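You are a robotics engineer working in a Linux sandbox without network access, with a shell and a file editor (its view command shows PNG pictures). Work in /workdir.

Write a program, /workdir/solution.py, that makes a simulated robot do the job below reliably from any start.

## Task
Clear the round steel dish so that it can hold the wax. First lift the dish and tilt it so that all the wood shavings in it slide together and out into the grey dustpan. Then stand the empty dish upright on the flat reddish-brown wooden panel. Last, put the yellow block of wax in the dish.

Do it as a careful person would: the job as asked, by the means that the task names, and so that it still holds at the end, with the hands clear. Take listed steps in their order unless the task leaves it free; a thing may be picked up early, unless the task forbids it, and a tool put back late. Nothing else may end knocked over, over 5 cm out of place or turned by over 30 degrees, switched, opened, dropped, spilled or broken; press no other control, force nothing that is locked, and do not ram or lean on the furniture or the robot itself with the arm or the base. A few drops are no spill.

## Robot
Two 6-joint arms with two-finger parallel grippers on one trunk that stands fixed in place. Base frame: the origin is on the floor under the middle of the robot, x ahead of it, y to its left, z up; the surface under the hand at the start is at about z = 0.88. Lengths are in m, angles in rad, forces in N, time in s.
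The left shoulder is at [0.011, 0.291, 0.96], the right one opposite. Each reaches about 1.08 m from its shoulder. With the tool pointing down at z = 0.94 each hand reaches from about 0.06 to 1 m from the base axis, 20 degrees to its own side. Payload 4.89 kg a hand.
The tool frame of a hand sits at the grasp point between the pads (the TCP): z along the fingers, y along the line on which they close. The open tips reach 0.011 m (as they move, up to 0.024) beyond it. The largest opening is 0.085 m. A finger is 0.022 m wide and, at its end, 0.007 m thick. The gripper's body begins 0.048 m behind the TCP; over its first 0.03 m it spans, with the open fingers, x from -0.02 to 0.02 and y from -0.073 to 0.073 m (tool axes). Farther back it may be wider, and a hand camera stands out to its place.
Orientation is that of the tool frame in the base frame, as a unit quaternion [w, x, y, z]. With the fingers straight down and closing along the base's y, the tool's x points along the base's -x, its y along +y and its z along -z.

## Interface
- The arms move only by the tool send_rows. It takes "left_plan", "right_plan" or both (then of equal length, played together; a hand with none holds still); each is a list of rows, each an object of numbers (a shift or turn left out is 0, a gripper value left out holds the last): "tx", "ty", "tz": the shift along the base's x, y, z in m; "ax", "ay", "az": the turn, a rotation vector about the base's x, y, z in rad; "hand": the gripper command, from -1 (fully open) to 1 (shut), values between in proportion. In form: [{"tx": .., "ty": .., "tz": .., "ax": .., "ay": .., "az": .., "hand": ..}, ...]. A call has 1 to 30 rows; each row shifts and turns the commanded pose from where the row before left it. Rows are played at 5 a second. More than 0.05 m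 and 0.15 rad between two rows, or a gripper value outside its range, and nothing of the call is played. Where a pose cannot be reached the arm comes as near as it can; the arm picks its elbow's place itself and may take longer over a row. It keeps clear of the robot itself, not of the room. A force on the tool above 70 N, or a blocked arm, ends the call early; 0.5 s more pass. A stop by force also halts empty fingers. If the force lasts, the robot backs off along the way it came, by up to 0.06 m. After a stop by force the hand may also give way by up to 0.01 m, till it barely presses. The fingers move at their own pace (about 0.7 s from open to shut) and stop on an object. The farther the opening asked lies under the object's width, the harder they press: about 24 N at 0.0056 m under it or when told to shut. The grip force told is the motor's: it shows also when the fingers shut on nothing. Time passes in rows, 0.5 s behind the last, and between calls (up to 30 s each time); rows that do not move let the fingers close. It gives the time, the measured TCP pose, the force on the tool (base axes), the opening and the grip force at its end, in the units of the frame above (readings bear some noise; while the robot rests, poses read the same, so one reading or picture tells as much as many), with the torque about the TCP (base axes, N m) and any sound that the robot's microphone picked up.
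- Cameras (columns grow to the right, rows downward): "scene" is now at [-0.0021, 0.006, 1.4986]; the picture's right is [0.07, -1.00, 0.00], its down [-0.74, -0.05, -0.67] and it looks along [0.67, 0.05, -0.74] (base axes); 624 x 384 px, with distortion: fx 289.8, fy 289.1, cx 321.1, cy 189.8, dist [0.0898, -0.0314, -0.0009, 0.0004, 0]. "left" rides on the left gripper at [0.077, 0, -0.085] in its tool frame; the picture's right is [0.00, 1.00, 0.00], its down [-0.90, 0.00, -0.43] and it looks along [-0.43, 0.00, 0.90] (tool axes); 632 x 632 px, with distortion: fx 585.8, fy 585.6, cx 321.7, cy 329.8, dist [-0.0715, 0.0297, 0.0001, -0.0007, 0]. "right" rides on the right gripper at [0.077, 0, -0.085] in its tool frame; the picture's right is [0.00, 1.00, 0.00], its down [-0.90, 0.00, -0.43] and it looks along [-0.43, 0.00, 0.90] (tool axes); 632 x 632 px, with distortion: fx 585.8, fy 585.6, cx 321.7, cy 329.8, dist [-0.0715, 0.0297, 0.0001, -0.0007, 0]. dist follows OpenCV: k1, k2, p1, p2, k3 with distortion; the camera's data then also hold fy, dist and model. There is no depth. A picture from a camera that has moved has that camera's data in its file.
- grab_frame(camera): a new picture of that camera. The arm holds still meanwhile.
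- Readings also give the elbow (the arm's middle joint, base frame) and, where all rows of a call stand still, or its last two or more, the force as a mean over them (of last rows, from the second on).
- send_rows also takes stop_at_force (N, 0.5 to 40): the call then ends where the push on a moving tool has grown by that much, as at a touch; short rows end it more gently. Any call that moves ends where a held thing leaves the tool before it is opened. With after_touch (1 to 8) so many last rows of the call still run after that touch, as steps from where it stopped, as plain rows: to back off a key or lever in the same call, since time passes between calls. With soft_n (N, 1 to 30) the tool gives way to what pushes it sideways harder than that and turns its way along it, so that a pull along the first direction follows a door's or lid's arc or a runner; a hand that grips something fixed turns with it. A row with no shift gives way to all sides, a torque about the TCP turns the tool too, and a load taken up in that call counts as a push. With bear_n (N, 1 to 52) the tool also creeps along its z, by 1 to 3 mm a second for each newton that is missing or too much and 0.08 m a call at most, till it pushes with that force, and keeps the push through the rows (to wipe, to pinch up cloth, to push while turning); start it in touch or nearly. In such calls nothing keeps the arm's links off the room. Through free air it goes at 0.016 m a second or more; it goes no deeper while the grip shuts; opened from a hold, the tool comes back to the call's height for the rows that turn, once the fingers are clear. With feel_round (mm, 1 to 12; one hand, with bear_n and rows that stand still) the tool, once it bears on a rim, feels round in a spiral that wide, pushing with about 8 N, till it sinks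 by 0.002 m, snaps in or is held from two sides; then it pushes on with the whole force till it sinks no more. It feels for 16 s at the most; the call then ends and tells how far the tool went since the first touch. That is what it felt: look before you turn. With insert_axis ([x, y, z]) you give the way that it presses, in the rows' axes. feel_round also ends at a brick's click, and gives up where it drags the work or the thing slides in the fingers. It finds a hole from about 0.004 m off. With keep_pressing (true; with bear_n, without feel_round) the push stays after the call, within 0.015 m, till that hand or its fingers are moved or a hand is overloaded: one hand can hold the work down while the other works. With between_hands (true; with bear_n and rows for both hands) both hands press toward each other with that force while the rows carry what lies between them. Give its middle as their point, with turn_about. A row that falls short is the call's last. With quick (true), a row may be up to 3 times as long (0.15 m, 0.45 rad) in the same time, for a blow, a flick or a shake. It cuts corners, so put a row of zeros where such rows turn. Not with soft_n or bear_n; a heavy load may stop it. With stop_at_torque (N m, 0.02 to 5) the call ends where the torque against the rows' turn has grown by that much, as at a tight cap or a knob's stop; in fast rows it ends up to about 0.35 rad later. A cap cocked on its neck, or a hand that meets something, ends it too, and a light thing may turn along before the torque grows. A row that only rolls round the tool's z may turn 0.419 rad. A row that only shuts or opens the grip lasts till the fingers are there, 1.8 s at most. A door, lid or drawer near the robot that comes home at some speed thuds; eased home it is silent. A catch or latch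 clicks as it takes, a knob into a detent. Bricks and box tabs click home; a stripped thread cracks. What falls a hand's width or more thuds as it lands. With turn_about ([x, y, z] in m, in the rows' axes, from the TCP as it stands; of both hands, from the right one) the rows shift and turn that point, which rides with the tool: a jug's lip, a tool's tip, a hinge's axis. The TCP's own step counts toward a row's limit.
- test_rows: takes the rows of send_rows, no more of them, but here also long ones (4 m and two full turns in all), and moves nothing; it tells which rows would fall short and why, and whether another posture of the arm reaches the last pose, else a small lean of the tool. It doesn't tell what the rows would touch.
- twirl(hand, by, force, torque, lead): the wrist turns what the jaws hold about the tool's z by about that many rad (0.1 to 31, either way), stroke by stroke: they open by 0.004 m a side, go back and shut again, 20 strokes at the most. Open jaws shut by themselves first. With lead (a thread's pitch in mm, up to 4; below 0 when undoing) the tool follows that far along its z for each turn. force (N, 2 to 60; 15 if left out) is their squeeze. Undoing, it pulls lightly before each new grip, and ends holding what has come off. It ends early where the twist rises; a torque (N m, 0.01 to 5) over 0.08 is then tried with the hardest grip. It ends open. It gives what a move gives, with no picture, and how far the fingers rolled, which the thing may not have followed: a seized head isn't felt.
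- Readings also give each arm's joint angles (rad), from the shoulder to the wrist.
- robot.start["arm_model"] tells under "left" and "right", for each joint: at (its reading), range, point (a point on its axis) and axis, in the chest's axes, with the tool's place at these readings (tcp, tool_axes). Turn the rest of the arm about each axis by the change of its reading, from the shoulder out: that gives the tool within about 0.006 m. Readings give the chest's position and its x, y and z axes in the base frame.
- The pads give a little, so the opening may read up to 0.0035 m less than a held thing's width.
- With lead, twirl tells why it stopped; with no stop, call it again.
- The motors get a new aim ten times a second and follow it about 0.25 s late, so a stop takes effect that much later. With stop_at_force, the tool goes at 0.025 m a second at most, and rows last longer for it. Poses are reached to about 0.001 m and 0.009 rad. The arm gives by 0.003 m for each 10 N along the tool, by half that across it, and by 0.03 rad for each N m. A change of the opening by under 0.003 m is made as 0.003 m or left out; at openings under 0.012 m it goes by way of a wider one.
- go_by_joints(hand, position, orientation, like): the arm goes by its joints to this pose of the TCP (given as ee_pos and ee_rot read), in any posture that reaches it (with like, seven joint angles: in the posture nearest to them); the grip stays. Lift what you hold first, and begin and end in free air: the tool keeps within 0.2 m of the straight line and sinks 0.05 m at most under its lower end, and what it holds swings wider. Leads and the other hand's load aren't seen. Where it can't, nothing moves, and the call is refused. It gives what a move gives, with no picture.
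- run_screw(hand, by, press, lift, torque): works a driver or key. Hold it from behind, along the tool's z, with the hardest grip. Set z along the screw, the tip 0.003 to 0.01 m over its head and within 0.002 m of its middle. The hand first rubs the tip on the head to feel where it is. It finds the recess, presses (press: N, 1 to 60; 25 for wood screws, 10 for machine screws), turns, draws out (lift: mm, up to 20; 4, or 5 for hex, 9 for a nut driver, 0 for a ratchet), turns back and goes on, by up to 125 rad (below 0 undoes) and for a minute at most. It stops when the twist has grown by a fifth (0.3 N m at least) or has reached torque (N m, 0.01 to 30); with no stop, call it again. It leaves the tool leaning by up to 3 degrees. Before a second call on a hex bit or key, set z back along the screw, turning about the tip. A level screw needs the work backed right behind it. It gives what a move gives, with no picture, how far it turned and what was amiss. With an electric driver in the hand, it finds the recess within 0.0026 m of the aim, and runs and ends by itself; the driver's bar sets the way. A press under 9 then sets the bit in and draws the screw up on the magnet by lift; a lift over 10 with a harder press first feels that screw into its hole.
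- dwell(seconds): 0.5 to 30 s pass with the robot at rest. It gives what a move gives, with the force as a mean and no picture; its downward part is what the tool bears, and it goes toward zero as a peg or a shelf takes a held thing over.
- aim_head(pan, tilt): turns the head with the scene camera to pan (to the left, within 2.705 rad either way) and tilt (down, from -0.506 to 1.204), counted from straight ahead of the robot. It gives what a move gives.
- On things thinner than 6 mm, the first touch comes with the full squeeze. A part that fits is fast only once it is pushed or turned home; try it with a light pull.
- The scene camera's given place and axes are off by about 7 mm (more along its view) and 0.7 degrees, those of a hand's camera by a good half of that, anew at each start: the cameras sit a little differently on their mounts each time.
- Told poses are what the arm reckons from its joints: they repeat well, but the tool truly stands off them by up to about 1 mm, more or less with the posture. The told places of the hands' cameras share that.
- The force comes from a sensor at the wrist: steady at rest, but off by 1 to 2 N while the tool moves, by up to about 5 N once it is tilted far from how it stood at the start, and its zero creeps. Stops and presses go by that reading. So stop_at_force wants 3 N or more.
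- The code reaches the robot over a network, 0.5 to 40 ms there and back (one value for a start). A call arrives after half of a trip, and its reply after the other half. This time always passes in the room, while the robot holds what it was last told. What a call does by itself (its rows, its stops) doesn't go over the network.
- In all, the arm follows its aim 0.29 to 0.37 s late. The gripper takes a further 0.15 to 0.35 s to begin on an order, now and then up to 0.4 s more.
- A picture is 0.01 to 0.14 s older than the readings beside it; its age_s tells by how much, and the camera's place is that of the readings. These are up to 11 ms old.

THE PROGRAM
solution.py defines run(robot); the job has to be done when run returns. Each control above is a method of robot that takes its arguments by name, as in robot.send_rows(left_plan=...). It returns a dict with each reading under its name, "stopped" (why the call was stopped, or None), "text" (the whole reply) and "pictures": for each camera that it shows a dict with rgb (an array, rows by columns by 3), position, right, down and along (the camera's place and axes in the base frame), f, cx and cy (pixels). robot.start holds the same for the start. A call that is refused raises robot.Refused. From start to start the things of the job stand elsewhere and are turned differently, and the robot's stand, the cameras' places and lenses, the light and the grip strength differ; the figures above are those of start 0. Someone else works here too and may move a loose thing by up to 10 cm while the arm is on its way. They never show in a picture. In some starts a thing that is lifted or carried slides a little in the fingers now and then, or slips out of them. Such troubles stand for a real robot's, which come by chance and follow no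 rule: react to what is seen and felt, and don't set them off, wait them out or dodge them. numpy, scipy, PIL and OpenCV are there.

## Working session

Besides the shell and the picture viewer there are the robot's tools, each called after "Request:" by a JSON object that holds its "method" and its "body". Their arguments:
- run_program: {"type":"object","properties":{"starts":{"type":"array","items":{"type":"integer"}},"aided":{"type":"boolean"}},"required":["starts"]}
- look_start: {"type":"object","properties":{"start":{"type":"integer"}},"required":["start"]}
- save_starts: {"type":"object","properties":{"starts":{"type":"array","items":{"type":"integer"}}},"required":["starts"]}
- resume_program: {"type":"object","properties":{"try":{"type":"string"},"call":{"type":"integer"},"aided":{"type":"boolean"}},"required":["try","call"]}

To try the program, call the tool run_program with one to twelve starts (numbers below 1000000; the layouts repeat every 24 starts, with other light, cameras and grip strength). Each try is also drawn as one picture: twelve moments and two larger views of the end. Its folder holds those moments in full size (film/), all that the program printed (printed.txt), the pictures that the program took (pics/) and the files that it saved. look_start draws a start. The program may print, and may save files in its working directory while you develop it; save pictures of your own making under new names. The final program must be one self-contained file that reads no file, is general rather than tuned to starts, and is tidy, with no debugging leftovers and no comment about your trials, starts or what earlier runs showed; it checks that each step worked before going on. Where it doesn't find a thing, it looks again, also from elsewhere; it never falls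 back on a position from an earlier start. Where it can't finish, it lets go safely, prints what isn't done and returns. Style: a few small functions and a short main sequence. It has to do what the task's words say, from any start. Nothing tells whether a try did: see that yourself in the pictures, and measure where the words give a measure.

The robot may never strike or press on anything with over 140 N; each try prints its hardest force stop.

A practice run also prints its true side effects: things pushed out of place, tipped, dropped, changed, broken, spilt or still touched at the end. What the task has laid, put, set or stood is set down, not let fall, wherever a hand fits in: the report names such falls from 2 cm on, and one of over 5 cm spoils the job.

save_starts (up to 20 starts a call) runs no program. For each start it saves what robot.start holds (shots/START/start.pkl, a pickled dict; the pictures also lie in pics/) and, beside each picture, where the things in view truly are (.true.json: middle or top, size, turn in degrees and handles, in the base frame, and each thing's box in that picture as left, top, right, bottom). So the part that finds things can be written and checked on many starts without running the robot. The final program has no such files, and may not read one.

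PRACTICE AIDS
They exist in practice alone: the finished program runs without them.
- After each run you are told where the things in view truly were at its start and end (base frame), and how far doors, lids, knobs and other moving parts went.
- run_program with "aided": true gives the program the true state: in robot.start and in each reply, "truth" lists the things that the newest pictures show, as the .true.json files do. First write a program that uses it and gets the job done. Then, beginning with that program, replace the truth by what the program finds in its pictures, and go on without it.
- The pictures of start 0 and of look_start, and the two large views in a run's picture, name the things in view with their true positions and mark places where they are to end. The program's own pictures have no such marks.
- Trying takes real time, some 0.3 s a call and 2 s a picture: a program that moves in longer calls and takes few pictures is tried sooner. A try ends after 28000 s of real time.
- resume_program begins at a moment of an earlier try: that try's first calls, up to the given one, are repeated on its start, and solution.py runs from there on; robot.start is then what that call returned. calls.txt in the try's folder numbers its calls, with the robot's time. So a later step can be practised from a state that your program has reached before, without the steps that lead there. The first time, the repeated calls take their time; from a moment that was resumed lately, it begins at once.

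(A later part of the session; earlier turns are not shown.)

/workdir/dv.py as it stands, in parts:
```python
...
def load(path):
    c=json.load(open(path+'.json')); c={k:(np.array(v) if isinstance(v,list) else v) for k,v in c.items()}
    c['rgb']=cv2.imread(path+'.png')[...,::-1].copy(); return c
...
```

```bash
cd /workdir && cp p1_base.py old_p1.py && cp p2_see.py old_p2.py && cat > p1_base.py <<'E'
"""Pour the shavings into the dustpan, stand the dish on the panel, put the wax in the dish."""
from collections import namedtuple
from contextlib import suppress

import cv2
import numpy as np
from scipy.spatial.transform import Rotation

BENCH = 0.88
PANEL = (0.15, 0.22, 0.018)
WAX = (0.06, 0.032, 0.022)
RIM_RADIUS, RIM_HEIGHT, WALL_SLOPE, DISH_FLOOR = 0.0485, 0.040, 0.28, 0.007
LIFT = 0.085                   # carried things pass over all that lies on the bench
HOVER = 0.12                   # from this far back the hand's camera overlooks a grip
FINGERTIP = 0.023              # reach of nearly shut fingers beyond the TCP
SURE, SEEN = 0.6, 0.3          # match scores that find a thing, and that confirm a partly hidden one
TRIES = 6
SIDES = {"right": 1, "left": -1}
YAWS = np.radians(np.arange(-180, 180, 5))

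Place = namedtuple("Place", "xy z yaw score")


class Failed(Exception):
    """A step did not work."""


def require(condition, problem):
    if not condition:
        raise Failed(problem)


# ---------------------------------------------------------------- geometry

def pose(place=(0, 0, 0), turn=(0, 0, 0)):
    matrix = np.eye(4)
    matrix[:3, :3] = Rotation.from_rotvec(turn).as_matrix()
    matrix[:3, 3] = place
    return matrix


def upright(place):
    return pose([*place.xy, place.z], [0, 0, place.yaw])


def raised(tool, height):
    return pose([0, 0, height]) @ tool


def backed(tool, distance):
    return tool @ pose([0, 0, -distance])


def carried(frame, points):
    return np.asarray(points) @ frame[:3, :3].T + frame[:3, 3]


def gap(start, end):
    """Shift and rotation vector from one pose to another."""
    return end[:3, 3] - start[:3, 3], Rotation.from_matrix(end[:3, :3] @ start[:3, :3].T).as_rotvec()


def apart(one, other):
    return np.linalg.norm(one.xy - other.xy)


def box(length, width, height, x=0.0, z=0.0):
    return np.array([[x + i * length / 2, j * width / 2, z + k * height]
                     for i in (-1, 1) for j in (-1, 1) for k in (0, 1)])


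DOWN = pose(turn=[0, np.pi, 0])


def posture(side, tools):
    """Elbow-up posture of an arm for tool poses; the left arm mirrors the right one."""
    mirror, shoulder = np.array([1, SIDES[side], 1]), np.array([0.06, -0.42, 0.96])
    x, z = tools[..., :3, 0] * mirror, tools[..., :3, 2] * mirror
    centre = tools[..., :3, 3] * mirror - 0.242 * z - shoulder
    offset = np.arcsin(np.minimum(0.134 / np.hypot(centre[..., 0], centre[..., 1]), 1))
    pan = np.arctan2(centre[..., 1], centre[..., 0]) - offset
    ahead = np.stack([np.cos(pan), np.sin(pan), 0 * pan], -1)
    across = np.cross([0, 0, 1], ahead)
    link = np.cross(z, across)
    bend = np.linalg.norm(link, axis=-1)
    link = link / bend[..., None]
    wrist = centre - 0.1 * link
    out, up = (wrist * ahead).sum(-1), wrist[..., 2]
    roll = np.arctan2((x * np.cross(link, z)).sum(-1), -(x * link).sum(-1))
    joints = [(point + shoulder) * mirror for point in (0.138 * across, wrist - 0.127 * across, wrist, centre)]
    return dict(pan=pan, stretch=np.hypot(out, up), out=out, up=up, bend=bend, roll=roll, joints=joints)


def margin(side, tools):
    """Room left to the arm's reach, the bench, the wrist's singularity and its stop; below 0 is none."""
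    arm = posture(side, np.asarray(tools))
    return np.min([0.810 - arm["stretch"], 0.5 * (arm["out"] - 0.12), arm["up"] - 0.08, 0.15 * (arm["pan"] + 0.3),
                   0.15 * (arm["bend"] - 0.4), 0.1 * (2.85 - abs(arm["roll"]))], axis=0)


E
cat > p2_see.py <<'E'
# ---------------------------------------------------------------- seeing

TRAY = np.vstack([box(0.216, 0.243, 0.003, x=0.028), box(0.055, 0.243, 0.055, x=-0.053)])
HANDLE = box(0.125, 0.024, 0.015, x=-0.143, z=0.045)
LIP = box(0.044, 0.243, 0.003, x=0.114)
RIM = np.array([[RIM_RADIUS * np.cos(yaw), RIM_RADIUS * np.sin(yaw), RIM_HEIGHT] for yaw in YAWS])

# height of the top view, turns that look different, width of the border that has to differ,
# and the convex parts that show in each cue
Model = namedtuple("Model", "height turns border cues")
MODELS = {
    "dustpan": Model(0.01, 2 * np.pi, 0.02, {"grey": [TRAY, HANDLE], "dark": [LIP]}),
    "panel": Model(PANEL[2], np.pi, 0.015, {"red": [box(*PANEL)]}),
    "dish": Model(RIM_HEIGHT, 0.0, 0.008, {"edge": [RIM]}),
    "wax": Model(0.015, np.pi, 0.008, {"yellow": [box(*WAX)]}),
}


def ramp(values, low, high):
    return np.clip((values - low) / (high - low), 0, 1)


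def grid(xy, half, cell):
    """Points of a square on the bench; rows run along x and columns along y."""
    steps = np.arange(-round(half / cell), round(half / cell) + 1) * cell
    return np.stack(np.meshgrid(xy[0] + steps, xy[1] + steps, indexing="ij"), -1)


def slopes(image):
    return [cv2.Sobel(image, -1, *axis) / 8 for axis in ((0, 1), (1, 0))]


class View:
    """A picture, read as colours on level planes; balls (x, y, z, radius) hide what is behind them."""

    def __init__(self, picture, balls, wood=0.0):
        self.picture, self.balls, self.wood = picture, np.asarray(balls), wood
        self.eye = np.asarray(picture["position"])
        red, green, blue = np.moveaxis(np.log(cv2.GaussianBlur(np.float32(picture["rgb"]), (0, 0), 0.8) + 4), -1, 0)
        self.colours = np.dstack([red - green, green - blue, green])

    def from_above(self, points, z):
        """Redness, yellowness and brightness against the bench's wood, and which points are in sight."""
        camera = self.picture
        rays = np.dstack([points, np.full(points.shape[:2], z)]) - self.eye
        depth = np.maximum(rays @ camera["along"], 1e-3)
        x, y = rays @ camera["right"] / depth, rays @ camera["down"] / depth
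        k1, k2, p1, p2, k3 = camera["dist"]
        r2 = x * x + y * y
        scale = 1 + k1 * r2 + k2 * r2 ** 2 + k3 * r2 ** 3
        u = camera["f"] * (x * scale + 2 * p1 * x * y + p2 * (r2 + 2 * x * x)) + camera["cx"]
        v = camera["fy"] * (y * scale + p1 * (r2 + 2 * y * y) + 2 * p2 * x * y) + camera["cy"]
        rows, columns = self.colours.shape[:2]
        seen = (r2 < 2) & (u > 1) & (u < columns - 2) & (v > 1) & (v < rows - 2)
        rays = np.float32(rays / np.linalg.norm(rays, axis=-1, keepdims=True))
        for ball in self.balls:
            centre = ball[:3] - self.eye
            if centre @ centre > ball[3] ** 2:
                seen &= rays @ np.float32(centre) < np.sqrt(centre @ centre - ball[3] ** 2)
        colours = cv2.remap(self.colours, np.float32(u), np.float32(v), cv2.INTER_LINEAR,
                            borderMode=cv2.BORDER_REPLICATE)
        return np.float32(colours - self.wood), seen

    def to_plane(self, points, z):
        """Where the rays through points meet a level plane."""
        return self.eye[:2] + (points[..., :2] - self.eye[:2]) * (self.eye[2] - z) / (self.eye[2] - points[..., 2:])

    def wood_colour(self):
        colours, seen = self.from_above(grid([0.6, 0], 0.35, 0.005), BENCH)
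        warmth = colours[..., 0] + colours[..., 1]
        return np.median(colours[seen & (warmth > np.percentile(warmth[seen], 80) - 0.2)], axis=0)


def cue_maps(cue, colours, seen, sharpness):
    """Evidence for a cue as channels between -1 and 1; 0 where nothing is seen."""
    red, yellow, bright = np.moveaxis(colours, -1, 0)
    if cue == "edge":
        x, y = slopes(colours * np.float32([3, 3, 1]))
        xx, yy, xy = (x * x).sum(-1), (y * y).sum(-1), (x * y).sum(-1)
        maps = np.dstack([xx - yy, 2 * xy]) / (xx + yy + (0.04 * sharpness) ** 2)[..., None]
    else:
        maps = 2 * {"grey": ramp(-red - 0.4 * yellow, 0.1, 0.22),
                    "dark": ramp(-bright, 0.1, 0.5) * ramp(-red - 0.4 * yellow, 0.1, 0.22),
                    "red": ramp(red, 0.04, 0.1) * ramp(-yellow, -0.3, -0.2),
                    "yellow": ramp(yellow, 0.14, 0.3) * ramp(bright, -0.6, -0.3)}[cue][..., None] - 1
    return np.float32(maps * seen[..., None])


def template(cue, outlines, border):
    """What a cue's maps show of convex outlines (in cells, round the middle); a perfect match gives 1."""
    half = int(np.abs(np.vstack(outlines)).max() + border) + 2
    fine = np.zeros((8 * half + 4,) * 2, np.uint8)
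    for outline in outlines:
        cv2.fillConvexPoly(fine, cv2.convexHull(np.int32(np.round((outline[:, ::-1] + half) * 4 + 1.5))), 1)
    inside = cv2.resize(np.float32(fine), None, fx=0.25, fy=0.25, interpolation=cv2.INTER_AREA)
    if cue == "edge":
        x, y = slopes(inside)
        return np.dstack([x * x - y * y, 2 * x * y]) / (x * x + y * y).sum()
    around = cv2.dilate(inside, cv2.getStructuringElement(cv2.MORPH_ELLIPSE, (2 * round(border) + 1,) * 2)) - inside
    return (inside / inside.sum() - around / around.sum())[..., None] / 2


def match(model, view, guess, reach, cell, turns):
    """The best place of a thing within reach of a guess, turned from it by one of turns."""
    size = max(np.linalg.norm(part[:, :2], axis=1).max() for parts in model.cues.values() for part in parts)
    points, plane = grid(guess.xy, reach + size + 0.03, cell), guess.z + model.height
    colours, seen = view.from_above(points, plane)
    pixel = np.linalg.norm(view.eye - [*guess.xy, plane]) / view.picture["f"]
    scores = np.zeros((len(turns), *seen.shape), np.float32)
    for cue, parts in model.cues.items():
        maps = cue_maps(cue, colours, seen, min(1, cell / pixel))
        for score, turn in zip(scores, turns):
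            frame = upright(guess) @ pose(turn=[0, 0, turn])
            outlines = [(view.to_plane(carried(frame, part), plane) - guess.xy) / cell for part in parts]
            weights = template(cue, outlines, model.border / cell) / len(model.cues)
            for channel in range(maps.shape[2]):
                score += cv2.filter2D(maps[..., channel], -1, weights[..., channel], borderType=cv2.BORDER_CONSTANT)
    away = np.linalg.norm(points - guess.xy, axis=-1)
    best = np.unravel_index(np.argmax(np.where(away <= reach, scores - 0.03 * away, -1)), scores.shape)
    return Place(points[best[1:]], guess.z, guess.yaw + turns[best[0]], scores[best])


def refine(name, view, guess):
    model = MODELS[name]
    turns = np.radians(np.arange(-8, 9, 2)) if model.turns else [0.0]
    return match(model, view, guess, 2 * model.border, model.border / 8, turns)


def locate(name, view, guess, reach):
    """Search coarsely at every turn, then finely around the best match."""
    model = MODELS[name]
    turns = np.arange(-model.turns / 2, model.turns / 2 + 1e-6, np.radians(10))
    return refine(name, view, match(model, view, guess, reach, min(model.border / 2, reach / 60), turns))


def litter(view, dish):
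    """Share of the dish's floor in sight that shows sharp edges: shavings have them, bare steel has none."""
    points, floor = grid(dish.xy, 0.03, 0.0005), dish.z + DISH_FLOOR
    colours, seen = view.from_above(points, floor)
    mouth = view.to_plane(np.dstack([points, np.full(seen.shape, floor)]), dish.z + RIM_HEIGHT)
    seen &= (np.linalg.norm(points - dish.xy, axis=-1) < 0.027) & (np.linalg.norm(mouth - dish.xy, axis=-1) < 0.042)
    require(seen.mean() > 0.1, "the dish's floor is out of sight")
    return (np.hypot(*slopes(cv2.GaussianBlur(colours[..., 2], (0, 0), 1)))[seen] > 0.025).mean()


def arm_balls(side, tool, elbow, width):
    """Balls (x, y, z, radius) that cover an arm and its fingers."""
    shoulder, forearm_end, wrist, centre = posture(side, tool)["joints"]
    upper_end = elbow + wrist - forearm_end
    links = [(shoulder, upper_end, 0.09), (upper_end, elbow, 0.09), (elbow, forearm_end, 0.065),
             (forearm_end, wrist, 0.065), (wrist, centre, 0.065),
             (*carried(tool, [[0, 0, -0.27], [0, 0, -0.1]]), 0.05),
             (*carried(tool, [[0.05, 0, -0.1], [0.077, 0, -0.09]]), 0.03)]
    for sign in (-1, 1):
        tip, root, knuckle = carried(tool, [[0, sign * (width / 2 + out), z]
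                                            for out, z in ((0.006, 0.016), (0.007, -0.012), (0.03, -0.05))])
        links += [(tip, root, 0.013), (root, knuckle, 0.016)]
    return [[*point, radius] for start, end, radius in links
            for point in np.linspace(start, end, int(1.5 * np.linalg.norm(end - start) / radius) + 2)]


E
cat > p3_move.py <<'E'
# ---------------------------------------------------------------- grips and paths

def pinch(lean, flip):
    """Tool pose on the dish's wall, in a frame of the dish whose x is the way it pours."""
    tool = (pose([0.001 - RIM_RADIUS, 0, RIM_HEIGHT], [0, -WALL_SLOPE, 0]) @ pose(turn=[lean, 0, 0])
            @ pose(turn=[0, 0, flip * np.pi / 2]) @ backed(DOWN, FINGERTIP - 0.019))
    return pose(turn=[0, 0, -np.arctan2(tool[1, 2], tool[0, 2])]) @ tool


def clasp(lean):
    """Tool pose across the wax's width, with the fingertips just clear of the ground."""
    return pose([0, 0, 0.004 + 0.011 * abs(np.sin(lean))], [0, lean, 0]) @ backed(DOWN, FINGERTIP)


# tool poses in the thing's frame, turns at which they fit, opening to go round it,
# least and most width when held, and balls that cover it
Grasp = namedtuple("Grasp", "grips turns opening widths balls")
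GRASPS = {
    "dish": Grasp([pinch(lean, flip) for lean in (0, -0.25, 0.25, -0.45, 0.45, -0.6, 0.6) for flip in (1, -1)],
                  YAWS, 0.02, (0.001, 0.009), [[0, 0, 0.025, 0.055]]),
    "wax": Grasp([clasp(lean) for lean in (0, -0.2, 0.2, -0.4, 0.4, -0.55, 0.55)],
                 np.array([0, np.pi]), 0.052, (0.015, 0.038), [[x, 0, 0.01, 0.024] for x in (-0.018, 0, 0.018)]),
}
HAND = np.array([[0, 0, -0.27, 0.05], [0, 0.04, -0.06, 0.022], [0, -0.04, -0.06, 0.022], [0.077, 0, -0.085, 0.025]])


def tipped(grip, tilt):
    """Tool pose that tips the dish over its lip, low over the dustpan but with the hand above its walls."""
    lip = np.interp(tilt, [0.4, 1.2], [LIFT + RIM_HEIGHT, 0.032])
    tool = pose([-0.02, 0, lip], [0, tilt, 0]) @ pose([-RIM_RADIUS, 0, -RIM_HEIGHT]) @ grip
    return raised(tool, max(0, 0.072 - min(carried(tool, HAND[:, :3])[:, 2] - HAND[:, 3])))


def path_at(target, grip):
    """Tool poses, about the target's place, that pour a held thing into it or set it down there."""
    if target == "dustpan":
        return [tipped(grip, tilt) for tilt in np.linspace(0, 2.05, 15)]
    down = raised(grip, {"panel": PANEL[2], "dish": DISH_FLOOR}[target])
    return [raised(down, LIFT - 0.01), down, backed(down, HOVER)]


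def best_turn(side, place, path, turns=YAWS):
    """The room that the arm has along a path, and the place turned to give it; pours face the dustpan's back."""
    frames = np.array([upright(place._replace(yaw=place.yaw + turn)) for turn in turns])
    room = margin(side, frames[:, None] @ np.array(path)).min(axis=1)
    liked = -0.005 * np.cos(turns) if len(path) > 3 else 0
    best = np.argmax(np.minimum(room, 0.02) + 0.02 * room + liked)
    return room[best], place._replace(yaw=place.yaw + turns[best])


def choose_grip(name, places, targets):
    """The hand, grip and turn that reach a thing and its targets with the tool as upright as may be."""
    options = []
    for side in SIDES:
        for grip in GRASPS[name].grips:
            room, place = best_turn(side, places[name], [backed(grip, HOVER), grip, raised(grip, LIFT)],
                                    GRASPS[name].turns)
            room = min(room, *(best_turn(side, places[target], path_at(target, grip))[0] for target in targets))
            options.append((min(room, 0.015) + 0.01 * room - 0.04 * np.arccos(-grip[2, 2]) * (room > 0) - (room < 0), side, grip, place))
    return max(options, key=lambda option: option[0])[1:]


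def route(side, start, end, step):
    """Poses straight from start to end that keep a load level and turn the way round that the wrist allows."""
    *_, z, w = Rotation.from_rotvec(gap(start, end)[1]).as_quat()
    short, routes = 2 * np.arctan(z / w), []
    for yaw in (short, short - np.copysign(2 * np.pi, short)):
        shift, swing = end[:3, 3] - start[:3, 3], gap(pose(turn=[0, 0, yaw]) @ start, end)[1]
        count = int(max(np.linalg.norm(shift) / step, (abs(yaw) + np.linalg.norm(swing)) / 0.12)) + 1
        routes.append([pose(start[:3, 3] + part * shift, part * swing) @ pose(turn=[0, 0, part * yaw])
                       @ pose(-start[:3, 3]) @ start for part in np.arange(1, count + 1) / count])
    return min(routes, key=lambda poses: (abs(posture(side, np.array(poses))["roll"]).max() > 3.0, len(poses)))


# ---------------------------------------------------------------- moving

Load = namedtuple("Load", "name grip origin")


class Hand:
    """One arm with its gripper and what that holds."""

    def __init__(self, robot, side):
        self.robot, self.side, self.load = robot, side, None
        self.read(robot.start)

    def read(self, reply):
        w, x, y, z = reply[f"{self.side}_ee_rot"]
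        self.pose = pose(reply[f"{self.side}_ee_pos"], Rotation.from_quat([x, y, z, w]).as_rotvec())
        self.width, self.elbow = reply[f"{self.side}_width"], np.array(reply[f"{self.side}_elbow"])

    def balls(self, sought):
        balls = arm_balls(self.side, self.pose, self.elbow, self.width)
        if self.load and self.load.name != sought:
            frame = self.pose @ np.linalg.inv(self.load.grip)
            balls += [[*carried(frame, ball[:3]), ball[3]] for ball in GRASPS[self.load.name].balls]
        return balls

    def send(self, rows, **options):
        """Play rows, and tell why they were stopped if they were."""
        for first in range(0, len(rows), 30):
            reply = self.robot.send_rows(**{f"{self.side}_plan": rows[first:first + 30]}, **options)
            self.read(reply)
            if self.load and self.width < GRASPS[self.load.name].widths[0]:
                name, self.load = self.load.name, None
                raise Failed(f"the {name} slipped out of the fingers")
            if reply["stopped"]:
                return reply["stopped"]
        return None

    def open_to(self, width):
        self.send([{"hand": float(np.clip(1 - 2 * width / 0.085, -1, 1))}])

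    def follow(self, targets, step=0.04, swing=0.125, **options):
        rows = []
        for start, end in zip([self.pose, *targets], targets):
            shift, turn = gap(start, end)
            count = int(max(np.linalg.norm(shift) / step, np.linalg.norm(turn) / swing)) + 1
            rows += [dict(zip(("tx", "ty", "tz", "ax", "ay", "az"), (np.r_[shift, turn] / count).tolist()))] * count
        return self.send(rows, **options)

    def move(self, targets, **pace):
        stopped = self.follow(targets, **pace)
        require(not stopped, f"the {self.side} hand was stopped: {stopped}")
        shift, turn = np.linalg.norm(gap(self.pose, targets[-1]), axis=1)
        require(shift < 0.008 and turn < 0.06, f"the {self.side} hand fell short")

    def travel(self, target):
        self.move(route(self.side, self.pose, target, 0.03 if self.load else 0.039))

    def set_down(self, target):
        """Lower the load until it touches, let go of it and draw back."""
        self.move([raised(target, 0.025)], step=0.015)
        touched = self.follow([raised(target, -0.01)], step=0.002, stop_at_force=3)
        require(touched, f"nothing bears the {self.load.name}")
        self.let_go()

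    def let_go(self):
        self.load = None
        self.open_to(self.width + 0.013)
        self.follow([backed(self.pose, 0.03), backed(self.pose, HOVER)], step=0.02)

    def park(self):
        """Put a load back where it came from and go out of the way, high beside the head."""
        if self.load:
            with suppress(Failed):
                self.follow([raised(self.pose, 0.02)])
                self.travel(raised(self.load.origin, LIFT))
                self.set_down(self.load.origin)
        if self.load:
            with suppress(Failed):
                self.follow([raised(self.pose, BENCH - self.pose[2, 3])], step=0.004, stop_at_force=4)
        if self.load or self.pose[2, 3] < BENCH + 0.09:
            self.let_go()
        home = pose([0.3, -0.286 * SIDES[self.side], 1.44]) @ DOWN
        if np.linalg.norm(gap(self.pose, home)[0]) > 0.01:
            self.follow(route(self.side, self.pose, home, 0.039))


E
cat > p4_job.py <<'E'
# ---------------------------------------------------------------- the job

class Workshop:
    """The robot at the bench, and where it last saw each thing."""

    def __init__(self, robot):
        self.robot, self.places, self.emptied = robot, {}, False
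        self.hands = {side: Hand(robot, side) for side in SIDES}
        self.wood = {camera: View(picture, self.balls()).wood_colour()
                     for camera, picture in robot.start["pictures"].items()}

    def balls(self, sought=None):
        return [ball for hand in self.hands.values() for ball in hand.balls(sought)]

    def park(self):
        for hand in self.hands.values():
            hand.park()

    def view(self, camera, sought=None):
        return View(self.robot.grab_frame(camera=camera)["pictures"][camera], self.balls(sought), self.wood[camera])

    def lookouts(self):
        """Views of the bench from the head, from the parked hands and from the turned head."""
        for camera in ("scene", *SIDES):
            yield self.view(camera)
        for pan in (-0.5, 0.5, 0.0):
            self.robot.aim_head(pan=pan, tilt=0.8)
            yield self.view("scene")

    def on_panel(self, place, inset=0.0):
        x, y, _ = carried(np.linalg.inv(upright(self.places["panel"])), [*place.xy, 0])
        return abs(x) < PANEL[0] / 2 - inset and abs(y) < PANEL[1] / 2 - inset

    def grounded(self, place):
        return place._replace(z=BENCH + PANEL[2] * self.on_panel(place))

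    def search(self, *names):
        """Find things anywhere on the bench."""
        missing = list(names)
        for view in self.lookouts():
            for name in list(missing):
                place = locate(name, view, Place(np.array([0.62, 0]), BENCH, 0.0, 0.0), 0.65)
                if place.score > SURE:
                    self.places[name] = place
                    missing.remove(name)
            if not missing:
                return
        raise Failed(f"the {missing[0]} is nowhere to be seen")

    def confirm(self, hand, name, tolerance):
        """Look at a thing with the hand's camera and make sure that it is about where it was."""
        view, before = self.view(hand.side, name), self.places[name]
        place = locate(name, view, before, 0.12)
        require(place.score > SEEN and apart(place, before) < tolerance, f"the {name} is not where it was")
        self.places[name] = place
        return view

    def follow_up(self, hand, name):
        """Look for a target near its last place, past what the hand holds."""
        if name == "dish":
            place = locate(name, self.view(hand.side), self.places[name], 0.12)
        else:
            place = locate(name, self.view("scene"), self.places[name], 0.15)
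            closer = refine(name, self.view(hand.side), place)
        require(place.score > SEEN, f"the {name} is out of sight")
        self.places[name] = place

    def pick(self, name, *targets):
        """Take hold of a thing in a way that reaches the targets too, and lift it."""
        self.places[name] = self.grounded(self.places[name])
        side, grip, self.places[name] = choose_grip(name, self.places, targets)
        hand, grasp = self.hands[side], GRASPS[name]
        hand.open_to(grasp.opening)
        for distance, tolerance in ((HOVER, 0.06), (0.035, 0.008)):
            hand.travel(backed(upright(self.places[name]) @ grip, distance))
            self.confirm(hand, name, tolerance)
        tool = upright(self.places[name]) @ grip
        hand.follow([tool], step=0.005, stop_at_force=5)
        require(np.linalg.norm(gap(hand.pose, tool)[0]) < 0.005, f"the fingers do not get round the {name}")
        hand.open_to(0)
        require(grasp.widths[0] < hand.width < grasp.widths[1], f"the fingers missed the {name}")
        self.confirm(hand, name, 0.012)
        hand.load = Load(name, grip, hand.pose)
        hand.move([raised(hand.pose, LIFT)], step=0.012)
        return hand

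    def carry(self, hand, target):
        """Bring the load over a target, following it if it has moved; gives the tool's path there."""
        path = path_at(target, hand.load.grip)
        for _ in range(TRIES):
            aim = best_turn(hand.side, self.places[target], path)[1]
            hand.travel(upright(aim) @ path[0])
            self.follow_up(hand, target)
            if apart(self.places[target], aim) < 0.015:
                return list(upright(aim._replace(xy=self.places[target].xy)) @ path)
        raise Failed(f"the {target} does not stay put")

    def pour(self, hand):
        """Tip the held dish over the dustpan and right it again, until it looks empty."""
        for _ in range(3):
            path = self.carry(hand, "dustpan")
            hand.move(path, swing=0.05)
            hand.send([{}] * 4)
            hand.move([raised(tool, 0.015) for tool in path[::-1]])
            view, frame = self.view(hand.side, "dish"), hand.pose @ np.linalg.inv(hand.load.grip)
            if litter(view, refine("dish", view, Place(frame[:2, 3], frame[2, 3], 0.0, 0.0))) < 1:
                return


def clear_dish(shop):
    shop.search("panel", "dustpan", "dish")
    hand = shop.pick("dish", "dustpan", "panel")
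    if not shop.emptied:
        shop.pour(hand)
        shop.emptied = True
    path = shop.carry(hand, "panel")
    hand.set_down(path[1])
    frame = path[1] @ np.linalg.inv(hand.load.grip) if hand.load else None
    shop.places["dish"] = shop.grounded(shop.places["panel"])
    view = shop.confirm(hand, "dish", 0.06)
    shop.places["panel"] = refine("panel", view, shop.places["panel"])
    shop.emptied = litter(view, shop.places["dish"]) < 1
    require(shop.emptied, "shavings are left in the dish")
    require(shop.on_panel(shop.places["dish"], 0.035), "the dish is not well on the panel")


def put_wax(shop):
    shop.search("wax")
    if apart(shop.places["wax"], shop.places["dish"]) < RIM_RADIUS:
        return
    hand = shop.pick("wax", "dish")
    hand.set_down(shop.carry(hand, "dish")[1])
    shop.confirm(hand, "dish", 0.02)
    shop.places["wax"] = shop.places["dish"]._replace(z=shop.places["dish"].z + DISH_FLOOR)
    shop.confirm(hand, "wax", 0.025)


def accomplish(step, shop):
    """Try a step from parked hands until it works; tells whether it did."""
    for _ in range(TRIES):
        try:
            step(shop)
            return True
        except (Failed, shop.robot.Refused) as problem:
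            print(f"{step.__name__}: {problem}")
        finally:
            shop.park()
    return False


def run(robot):
    shop = Workshop(robot)
    shop.park()
    if not accomplish(clear_dish, shop):
        print("Not done: the dish does not stand empty on the panel, and the wax is not in it.")
    elif not accomplish(put_wax, shop):
        print("Not done: the wax is not in the dish.")
    else:
        print("Done: the shavings are poured out, and the dish stands on the panel with the wax in it.")
E
cat > plan_test.py <<'E'
import json,pickle,time,sys
exec(''.join(open(f).read() for f in ('p1_base.py','p2_see.py','p3_move.py')))
TN={'dustpan':'dustpan','panel':'cherry panel','dish':'steel oil dish','wax':'beeswax block'}
def places(s):
    th={}
    for c in ['scene','left','right']:
        for t in json.load(open(f'shots/{s}/pics/000_{c}.true.json'))['things']: th[t['name']]=t
    P={}
    for n,tn in TN.items():
        t=th[tn]; y=np.radians(t['yaw']); P[n]=Place(np.array(t['centre'][:2])+(0.035*np.array([np.cos(y),np.sin(y)]) if n=='dustpan' else 0),BENCH,y,1)
    return P
def leg(side,a,b):
    r=route(side,a,b,0.03); return f'{margin(side,r).min():+.3f}/{len(r):2d}'
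if __name__=='__main__':
  for s in range(24):
    P=places(s); t0=time.time(); line=f'{s:2d}'
    for name,targets in (('dish',('dustpan','panel')),('wax',('dish',))):
        side,grip,pl=choose_grip(name,P,targets); home=pose([0.3,-0.286*SIDES[side],1.44])@DOWN
        g=upright(pl)@grip; line+=f' | {side[0]} lean{np.degrees(np.arccos(-grip[2,2])):3.0f} cam{grip[2,0]:+.2f} {leg(side,home,backed(g,HOVER))} [{margin(side,[g,raised(g,LIFT)]).min():+.3f}]'
        cur=raised(g,LIFT)
        for t in targets:
            path=path_at(t,grip); room,aim=best_turn(side,P[t],path); T=upright(aim)@path
            line+=f' {leg(side,cur,T[0])} [{room:+.3f}]'
            if t=='dustpan': line+=f' dir{np.degrees((aim.yaw-P[t].yaw)%(2*np.pi)):4.0f} lip{carried(T[-1]@np.linalg.inv(grip),[RIM_RADIUS,0,RIM_HEIGHT])[2]-BENCH:.3f}'
            cur=T[0]
        line+=' '+leg(side,T[-1],home)
        P['dish']=P['panel']._replace(z=BENCH+PANEL[2])
    print(line,f'{time.time()-t0:.1f}s')
E
python plan_test.py
```

```text
 0 | l lean 30 cam-0.42 +0.021/26 [+0.017] +0.039/14 [+0.020] dir 235 lip0.049 +0.070/21 [+0.076] +0.010/23 | l lean  0 cam-0.00 +0.018/17 [+0.065] +0.036/12 [+0.018] +0.010/24 0.1s
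 1 | r lean 16 cam-0.00 +0.023/22 [+0.076] +0.020/15 [+0.020] dir  85 lip0.091 +0.023/20 [+0.023] +0.010/24 | l lean 11 cam-0.20 +0.023/21 [+0.087] +0.058/14 [+0.058] +0.010/23 0.1s
 2 | r lean 16 cam-0.00 +0.022/23 [+0.079] +0.082/11 [+0.028] dir 310 lip0.091 +0.040/13 [+0.040] +0.010/24 | l lean 11 cam-0.20 +0.021/22 [+0.050] +0.018/ 8 [+0.018] +0.010/24 0.2s
 3 | r lean 30 cam-0.42 +0.022/24 [+0.056] +0.070/16 [+0.023] dir 310 lip0.049 +0.023/17 [+0.023] +0.010/26 | l lean 11 cam-0.20 +0.022/24 [+0.069] +0.062/ 6 [+0.062] +0.010/23 0.1s
 4 | r lean 21 cam-0.24 +0.022/23 [+0.082] +0.080/16 [+0.021] dir 255 lip0.077 +0.017/17 [+0.017] +0.010/25 | l lean 11 cam-0.20 +0.023/23 [+0.070] +0.072/16 [+0.072] +0.010/23 0.1s
 5 | l lean 16 cam-0.00 +0.022/22 [+0.090] +0.085/18 [+0.035] dir 285 lip0.091 +0.071/21 [+0.071] +0.010/21 | l lean  0 cam-0.00 +0.023/22 [+0.090] +0.049/28 [+0.049] +0.010/22 0.1s
 6 | l lean 16 cam-0.00 +0.021/16 [+0.087] +0.084/ 8 [+0.005] dir 160 lip0.091 +0.084/19 [+0.090] +0.010/25 | l lean  0 cam-0.00 +0.015/16 [+0.090] +0.090/33 [+0.090] +0.010/25 0.1s
 7 | r lean 16 cam-0.00 +0.022/23 [+0.066] +0.023/16 [+0.023] dir  90 lip0.091 +0.039/18 [+0.061] +0.010/23 | l lean 11 cam-0.20 +0.021/20 [+0.088] +0.055/10 [+0.055] +0.010/23 0.1s
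 8 | r lean 38 cam-0.54 +0.023/24 [+0.058] +0.059/19 [+0.022] dir 275 lip0.042 +0.009/20 [+0.009] +0.010/27 | l lean  0 cam-0.00 +0.022/19 [+0.090] +0.045/18 [+0.045] +0.010/22 0.1s
 9 | r lean 16 cam-0.00 +0.022/23 [+0.077] +0.079/18 [+0.027] dir 195 lip0.091 +0.016/18 [+0.016] +0.010/25 | l lean 11 cam+0.20 +0.021/25 [+0.020] -0.056/43 [+0.040] +0.010/24 0.1s
10 | r lean 16 cam-0.00 +0.022/23 [+0.063] +0.033/19 [+0.026] dir  85 lip0.091 +0.040/14 [+0.077] +0.010/23 | l lean 11 cam-0.20 +0.021/21 [+0.048] +0.052/14 [+0.062] +0.010/23 0.1s
11 | r lean 21 cam-0.24 +0.022/24 [+0.065] +0.067/16 [+0.045] dir 150 lip0.077 +0.025/15 [+0.025] +0.010/25 | l lean 23 cam-0.39 +0.021/22 [+0.071] +0.061/10 [+0.061] +0.010/24 0.1s
12 | r lean 16 cam-0.00 +0.021/20 [+0.088] +0.042/15 [+0.042] dir 175 lip0.091 +0.037/20 [+0.037] +0.010/24 | l lean 11 cam-0.20 +0.021/20 [+0.088] +0.069/ 9 [+0.069] +0.010/23 0.1s
13 | r lean 16 cam-0.00 +0.022/24 [+0.060] +0.034/18 [+0.027] dir 180 lip0.091 +0.047/18 [+0.068] +0.010/23 | r lean 11 cam-0.20 +0.022/22 [+0.087] +0.008/18 [+0.008] +0.010/25 0.1s
14 | l lean 16 cam-0.00 +0.019/24 [+0.090] +0.085/11 [+0.020] dir 305 lip0.091 +0.066/24 [+0.066] +0.010/22 | l lean  0 cam-0.00 +0.021/24 [+0.034] +0.037/18 [+0.033] +0.010/23 0.1s
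15 | l lean 16 cam-0.00 +0.021/23 [+0.090] +0.084/14 [+0.035] dir 305 lip0.091 +0.082/19 [+0.082] +0.010/22 | l lean  0 cam-0.00 +0.023/23 [+0.081] +0.044/18 [+0.036] +0.010/23 0.1s
16 | l lean 16 cam-0.00 +0.022/25 [+0.031] +0.051/15 [+0.031] dir 290 lip0.091 +0.084/15 [+0.090] +0.010/21 | l lean  0 cam-0.00 +0.020/24 [+0.033] +0.035/28 [+0.031] +0.010/23 0.1s
17 | l lean 30 cam-0.42 +0.021/26 [+0.018] +0.036/14 [+0.027] dir  65 lip0.049 +0.062/20 [+0.062] +0.010/22 | l lean  0 cam-0.00 +0.023/24 [+0.046] +0.034/17 [+0.034] +0.010/23 0.1s
18 | l lean 38 cam-0.54 +0.020/26 [+0.023] +0.015/12 [+0.004] dir 105 lip0.042 +0.029/23 [+0.061] +0.010/23 | l lean 11 cam-0.20 +0.022/24 [+0.053] +0.031/11 [+0.031] +0.010/25 0.1s
19 | r lean 16 cam-0.00 +0.022/23 [+0.071] +0.073/19 [+0.023] dir 225 lip0.091 +0.084/15 [+0.090] +0.010/21 | l lean 11 cam-0.20 +0.020/19 [+0.087] +0.074/ 7 [+0.074] +0.010/23 0.1s
20 | l lean 21 cam-0.24 +0.022/22 [+0.084] +0.040/14 [+0.021] dir 305 lip0.077 +0.041/20 [+0.052] +0.010/22 | l lean  0 cam-0.00 +0.023/24 [+0.041] +0.030/13 [+0.030] +0.010/23 0.1s
21 | l lean 16 cam-0.00 +0.022/25 [+0.032] +0.053/19 [+0.026] dir 110 lip0.091 +0.084/23 [+0.084] +0.010/21 | l lean  0 cam-0.00 +0.024/23 [+0.044] +0.047/21 [+0.052] +0.010/22 0.1s
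22 | r lean 16 cam-0.00 +0.022/23 [+0.058] +0.023/15 [+0.023] dir  60 lip0.091 +0.033/19 [+0.033] +0.010/24 | l lean 11 cam-0.20 +0.021/20 [+0.088] +0.076/ 9 [+0.076] +0.010/23 0.1s
23 | l lean 16 cam-0.00 +0.022/25 [+0.035] +0.057/17 [+0.051] dir 195 lip0.091 +0.071/23 [+0.071] +0.010/22 | l lean  0 cam-0.00 +0.022/21 [+0.090] +0.046/ 9 [+0.028] +0.010/23 0.2s
```

```bash
cd /workdir && python - <<'E'
s=open('p3_move.py').read()
a=s.index('def best_turn'); b=s.index('def route')
s=s[:a]+'''def home(side):
    return pose([0.3, -0.286 * SIDES[side], 1.44]) @ DOWN


def best_turn(side, start, name, place, path, turns=YAWS):
    """The arm's room along a path about a thing, and the thing's place turned to give it with little wrist roll."""
    tools = np.array([upright(place._replace(yaw=place.yaw + turn)) for turn in turns])[:, None] @ np.array(path)
    room = margin(side, tools).min(axis=1)
    cost = 0.001 * abs(posture(side, tools[:, 0])["roll"] - posture(side, start)["roll"])
    if name == "dustpan":
        cost += 0.005 * np.cos(turns)      # rather pour toward its back than toward its lip
    best = np.argmax(np.minimum(room, 0.015) + 0.02 * room - cost)
    return room[best], place._replace(yaw=place.yaw + turns[best])


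def choose_grip(name, places, targets):
    """The hand, grip and turned place that reach a thing and its targets with the tool as upright as may be."""
    options = []
    for side in SIDES:
        for grip in GRASPS[name].grips:
            path = [backed(grip, HOVER), grip, raised(grip, LIFT)]
            room, place = best_turn(side, home(side), name, places[name], path, GRASPS[name].turns)
            for target in targets:
                room = min(room, best_turn(side, home(side), target, places[target], path_at(target, grip))[0])
            options.append((min(room, 0.012) + 0.01 * room - 0.015 * np.arccos(-grip[2, 2]), side, grip, place))
    return max(options, key=lambda option: option[0])[1:]


'''+s[b:]
s=s.replace('''        home = pose([0.3, -0.286 * SIDES[self.side], 1.44]) @ DOWN
        if np.linalg.norm(gap(self.pose, home)[0]) > 0.01:
            self.follow(route(self.side, self.pose, home, 0.039))
''','''        if np.linalg.norm(gap(self.pose, home(self.side))[0]) > 0.01:
            self.follow(route(self.side, self.pose, home(self.side), 0.039))
''')
open('p3_move.py','w').write(s)
s=open('p4_job.py').read()
s=s.replace("best_turn(hand.side, self.places[target], path)[1]","best_turn(hand.side, hand.pose, target, self.places[target], path)[1]")
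s=s.replace('''    frame = path[1] @ np.linalg.inv(hand.load.grip) if hand.load else None
''','')
open('p4_job.py','w').write(s)
s=open('plan_test.py').read()
s=s.replace("home=pose([0.3,-0.286*SIDES[side],1.44])@DOWN","H=home(side)").replace("side,home,","side,H,").replace("T[-1],home)","T[-1],H)").replace("best_turn(side,P[t],path)","best_turn(side,cur,t,P[t],path)")
open('plan_test.py','w').write(s)
E
python plan_test.py
cat > dev.py <<'E'


# ================================================================ DEV HARNESS
import pickle as _pk, time as _time
_LOG = open('log.txt', 'w')
_TN = {'dustpan': 'dustpan', 'panel': 'cherry panel', 'dish': 'steel oil dish', 'wax': 'beeswax block'}
_T = {}; _REC = []; _N = [0]; _NOW = [0.0]; _SHAV = []
_print = print
def _log(*a): _print(*a, file=_LOG, flush=True)
def print(*a): _log('>>>', *a); _print(*a)
def _txy(n):
    t = _T[n]; y = np.radians(t['yaw'])
    return np.array(t['centre'][:2]) + (0.035 * np.array([np.cos(y), np.sin(y)]) if n == 'dustpan' else 0)
def _truth(rep):
    for t in rep.get('truth') or []:
        for n, tn in _TN.items():
            if t['name'] == tn:
                old = _T.get(n); _T[n] = t
                if old is None or np.abs(np.array(old['centre']) - t['centre']).max() > 0.0015 or abs(old['tilt'] - t['tilt']) > 1:
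                    _log(f"        T {n} {t['centre']} yaw {t['yaw']} tilt {t['tilt']}")
    sh = [t['centre'] for t in rep.get('truth') or [] if t['name'] == 'wood shaving']
    if sh: _SHAV[:] = sh
class _Robot:
    def __init__(s, r): s._r = r; s.start = r.start; s.Refused = r.Refused; _truth(r.start)
    def __getattr__(s, name):
        f = getattr(s._r, name)
        def g(**k):
            rep = f(**k); _N[0] += 1
            if name == 'send_rows':
                side = 'left' if 'left_plan' in k else 'right'; rows = k[side + '_plan']; _NOW[0] = rep['t']
                _log(f"{_N[0]:3d} t={rep['t']:.1f} {side[0]} n={len(rows)} {rep[side+'_ee_pos']} w={rep[side+'_width']} F={rep[side+'_force']}" + (f" hand={rows[0]['hand']:.2f}" if 'hand' in rows[0] else '') + (f" STOP {rep['stopped']}" if rep['stopped'] else '') + (' SOUND ' + rep['text'][rep['text'].find('ound'):][:80].replace('\n',' ') if 'ound' in rep['text'] else ''))
            else: _log(f'{_N[0]:3d}', name, k)
            _truth(rep)
            return rep
        return g
_view0 = Workshop.view
def _view(self, camera, sought=None):
    v = _view0(self, camera, sought); v.tag = (_N[0], camera); return v
Workshop.view = _view
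_depth = [0]
def _wrap(f, kind):
    def g(name, view, guess, *a):
        _depth[0] += 1; p = f(name, view, guess, *a); _depth[0] -= 1
        if _depth[0] == 0:
            e = f"err {np.round(1000*(p.xy-_txy(name)))}" if name in _T else ''
            if name in _T and MODELS[name].turns:
                per = MODELS[name].turns; e += f" dyaw {np.degrees((p.yaw-np.radians(_T[name]['yaw'])+per/2)%per-per/2):.0f}"
            _log(f"      {kind} {name} {view.tag} xy {np.round(p.xy,3)} z {p.z:.3f} score {p.score:.2f} moved {1000*apart(p,guess):.0f} {e}")
            _REC.append(dict(kind=kind, name=name, tag=view.tag, balls=view.balls, wood=view.wood, guess=tuple(guess), args=a, found=tuple(p), truth=dict(_T[name]) if name in _T else None))
        return p
    return g
locate = _wrap(locate, 'locate'); refine = _wrap(refine, 'refine')
_litter0 = litter
def litter(view, dish):
    r = _litter0(view, dish)
    rel = ''
    if 'dustpan' in _T:
        y = np.radians(_T['dustpan']['yaw']); M = np.array([[np.cos(y), np.sin(y)], [-np.sin(y), np.cos(y)]])
        rel = [(*np.round(M @ (np.array(c[:2]) - _txy('dustpan')), 3).tolist(), c[2]) for c in _SHAV]
    _log(f"      litter {view.tag} {r:.3f} shavings(pan) {rel}")
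    _REC.append(dict(kind='litter', name='dish', tag=view.tag, balls=view.balls, wood=view.wood, found=tuple(dish), value=r))
    return r
_choose0 = choose_grip
def choose_grip(name, places, targets):
    side, grip, place = _choose0(name, places, targets)
    _log(f"      GRIP {name} {side} lean {np.degrees(np.arccos(-grip[2,2])):.0f} cam {grip[2,0]:+.2f} yaw {np.degrees(place.yaw):.0f}")
    return side, grip, place
_run0 = run
def run(robot):
    try: _run0(_Robot(robot))
    finally: _pk.dump(_REC, open('rec.pkl', 'wb'))
E
cat > mk.sh <<'E'
cat p1_base.py p2_see.py p3_move.py p4_job.py > final.py
if [ "$1" = dev ]; then cat final.py dev.py > solution.py; else cp final.py solution.py; fi
python -c "import solution" && rm -f log.txt && wc -l final.py
E
sh mk.sh dev
```

```text
 0 | l lean 30 cam+0.42 +0.021/26 [+0.017] +0.042/12 [+0.017] dir  80 lip0.093 +0.029/15 [+0.016] +0.010/22 | l lean  0 cam-0.00 +0.018/17 [+0.065] +0.036/12 [+0.018] +0.010/24 0.2s
 1 | r lean 16 cam-0.00 +0.023/21 [+0.076] +0.020/15 [+0.020] dir  85 lip0.091 +0.017/20 [+0.017] +0.010/25 | l lean 11 cam-0.20 +0.023/21 [+0.087] +0.044/ 8 [+0.044] +0.010/24 0.2s
 2 | r lean 16 cam-0.00 +0.022/23 [+0.075] +0.084/11 [+0.019] dir 305 lip0.091 +0.029/10 [+0.029] +0.010/24 | l lean 11 cam-0.20 +0.021/22 [+0.050] +0.015/ 8 [+0.015] +0.010/24 0.2s
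 3 | r lean 30 cam+0.42 +0.021/24 [+0.042] +0.018/17 [+0.018] dir  10 lip0.093 +0.016/20 [+0.016] +0.010/26 | l lean 11 cam-0.20 +0.022/24 [+0.069] +0.057/ 6 [+0.057] +0.010/23 0.2s
 4 | r lean 21 cam+0.24 +0.022/23 [+0.035] +0.016/14 [+0.016] dir  60 lip0.082 +0.016/20 [+0.016] +0.010/25 | l lean 11 cam-0.20 +0.023/23 [+0.070] +0.059/11 [+0.057] +0.010/23 0.2s
 5 | l lean 16 cam-0.00 +0.022/23 [+0.083] +0.085/18 [+0.018] dir 280 lip0.091 +0.070/20 [+0.070] +0.010/21 | l lean  0 cam-0.00 +0.023/22 [+0.090] +0.049/11 [+0.049] +0.010/22 0.2s
 6 | l lean 30 cam-0.42 +0.012/15 [+0.060] +0.073/ 6 [+0.012] dir 140 lip0.049 +0.073/18 [+0.072] +0.010/21 | l lean  0 cam-0.00 +0.015/16 [+0.090] +0.090/11 [+0.090] +0.010/22 0.2s
 7 | r lean 16 cam-0.00 +0.023/23 [+0.067] +0.016/16 [+0.016] dir 120 lip0.091 +0.026/19 [+0.048] +0.010/24 | l lean 11 cam-0.20 +0.021/20 [+0.088] +0.041/ 7 [+0.041] +0.010/24 0.2s
 8 | r lean 38 cam-0.54 +0.020/22 [+0.021] +0.059/17 [+0.017] dir 270 lip0.042 +0.009/20 [+0.009] +0.010/27 | l lean  0 cam-0.00 +0.022/19 [+0.090] +0.045/ 9 [+0.045] +0.010/22 0.2s
 9 | r lean 16 cam-0.00 +0.021/24 [+0.038] +0.039/19 [+0.044] dir 220 lip0.091 +0.016/20 [+0.016] +0.010/25 | l lean 11 cam+0.20 +0.021/25 [+0.020] +0.024/ 7 [+0.029] +0.010/25 0.2s
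10 | r lean 16 cam-0.00 +0.021/25 [+0.030] +0.032/14 [+0.017] dir  90 lip0.091 +0.041/14 [+0.064] +0.010/23 | l lean 11 cam-0.20 +0.021/21 [+0.048] +0.047/10 [+0.047] +0.010/23 0.2s
11 | r lean 21 cam-0.24 +0.022/24 [+0.065] +0.066/16 [+0.016] dir 165 lip0.077 +0.017/16 [+0.017] +0.010/25 | l lean 23 cam-0.39 +0.021/22 [+0.071] +0.049/ 6 [+0.049] +0.010/24 0.2s
12 | r lean 16 cam-0.00 +0.023/22 [+0.084] +0.050/16 [+0.043] dir 170 lip0.091 +0.026/19 [+0.026] +0.010/24 | l lean 11 cam-0.20 +0.021/20 [+0.088] +0.055/ 6 [+0.055] +0.010/23 0.2s
13 | r lean 16 cam-0.00 +0.022/24 [+0.060] +0.042/18 [+0.022] dir 175 lip0.091 +0.055/18 [+0.055] +0.010/23 | r lean 23 cam-0.39 +0.020/23 [+0.078] +0.046/16 [+0.046] +0.010/24 0.2s
14 | l lean 16 cam-0.00 +0.020/23 [+0.086] +0.085/11 [+0.020] dir 305 lip0.091 +0.066/24 [+0.066] +0.010/22 | l lean  0 cam-0.00 +0.021/24 [+0.034] +0.040/ 8 [+0.033] +0.010/23 0.2s
15 | l lean 16 cam-0.00 +0.021/23 [+0.079] +0.085/13 [+0.019] dir 300 lip0.091 +0.082/19 [+0.082] +0.010/22 | l lean  0 cam-0.00 +0.023/23 [+0.081] +0.054/ 9 [+0.036] +0.010/23 0.2s
16 | r lean 16 cam-0.00 +0.019/21 [+0.030] +0.024/17 [+0.024] dir 250 lip0.091 +0.031/14 [+0.089] +0.010/20 | l lean  0 cam-0.00 +0.020/24 [+0.033] +0.038/ 9 [+0.031] +0.010/23 0.2s
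17 | l lean 30 cam+0.42 +0.020/28 [+0.016] +0.033/14 [+0.018] dir  70 lip0.093 +0.062/21 [+0.062] +0.010/22 | l lean  0 cam-0.00 +0.023/24 [+0.046] +0.034/ 7 [+0.034] +0.010/23 0.2s
18 | l lean 38 cam-0.54 +0.021/27 [+0.019] +0.015/14 [+0.004] dir 105 lip0.042 +0.028/23 [+0.060] +0.010/24 | l lean 11 cam-0.20 +0.022/24 [+0.053] +0.030/11 [+0.030] +0.010/25 0.2s
19 | r lean 16 cam-0.00 +0.021/24 [+0.037] +0.020/21 [+0.020] dir 250 lip0.091 +0.027/16 [+0.089] +0.010/22 | l lean 11 cam-0.20 +0.020/19 [+0.087] +0.069/ 7 [+0.069] +0.010/23 0.2s
20 | l lean 21 cam+0.24 +0.023/22 [+0.081] +0.080/14 [+0.020] dir 305 lip0.082 +0.054/20 [+0.054] +0.010/22 | l lean  0 cam-0.00 +0.023/24 [+0.041] +0.030/13 [+0.030] +0.010/23 0.2s
21 | l lean 16 cam-0.00 +0.022/25 [+0.018] +0.036/19 [+0.018] dir 115 lip0.091 +0.084/23 [+0.080] +0.010/22 | l lean  0 cam-0.00 +0.024/23 [+0.044] +0.051/ 7 [+0.052] +0.010/22 0.2s
22 | r lean 16 cam-0.00 +0.023/23 [+0.059] +0.015/15 [+0.015] dir  65 lip0.091 +0.025/20 [+0.025] +0.010/24 | l lean 11 cam-0.20 +0.021/20 [+0.088] +0.067/ 8 [+0.066] +0.010/23 0.2s
23 | l lean 16 cam-0.00 +0.022/25 [+0.022] +0.043/17 [+0.051] dir 195 lip0.091 +0.071/23 [+0.069] +0.010/22 | l lean  0 cam-0.00 +0.022/21 [+0.090] +0.046/ 9 [+0.028] +0.010/23 0.2s
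584 final.py
```

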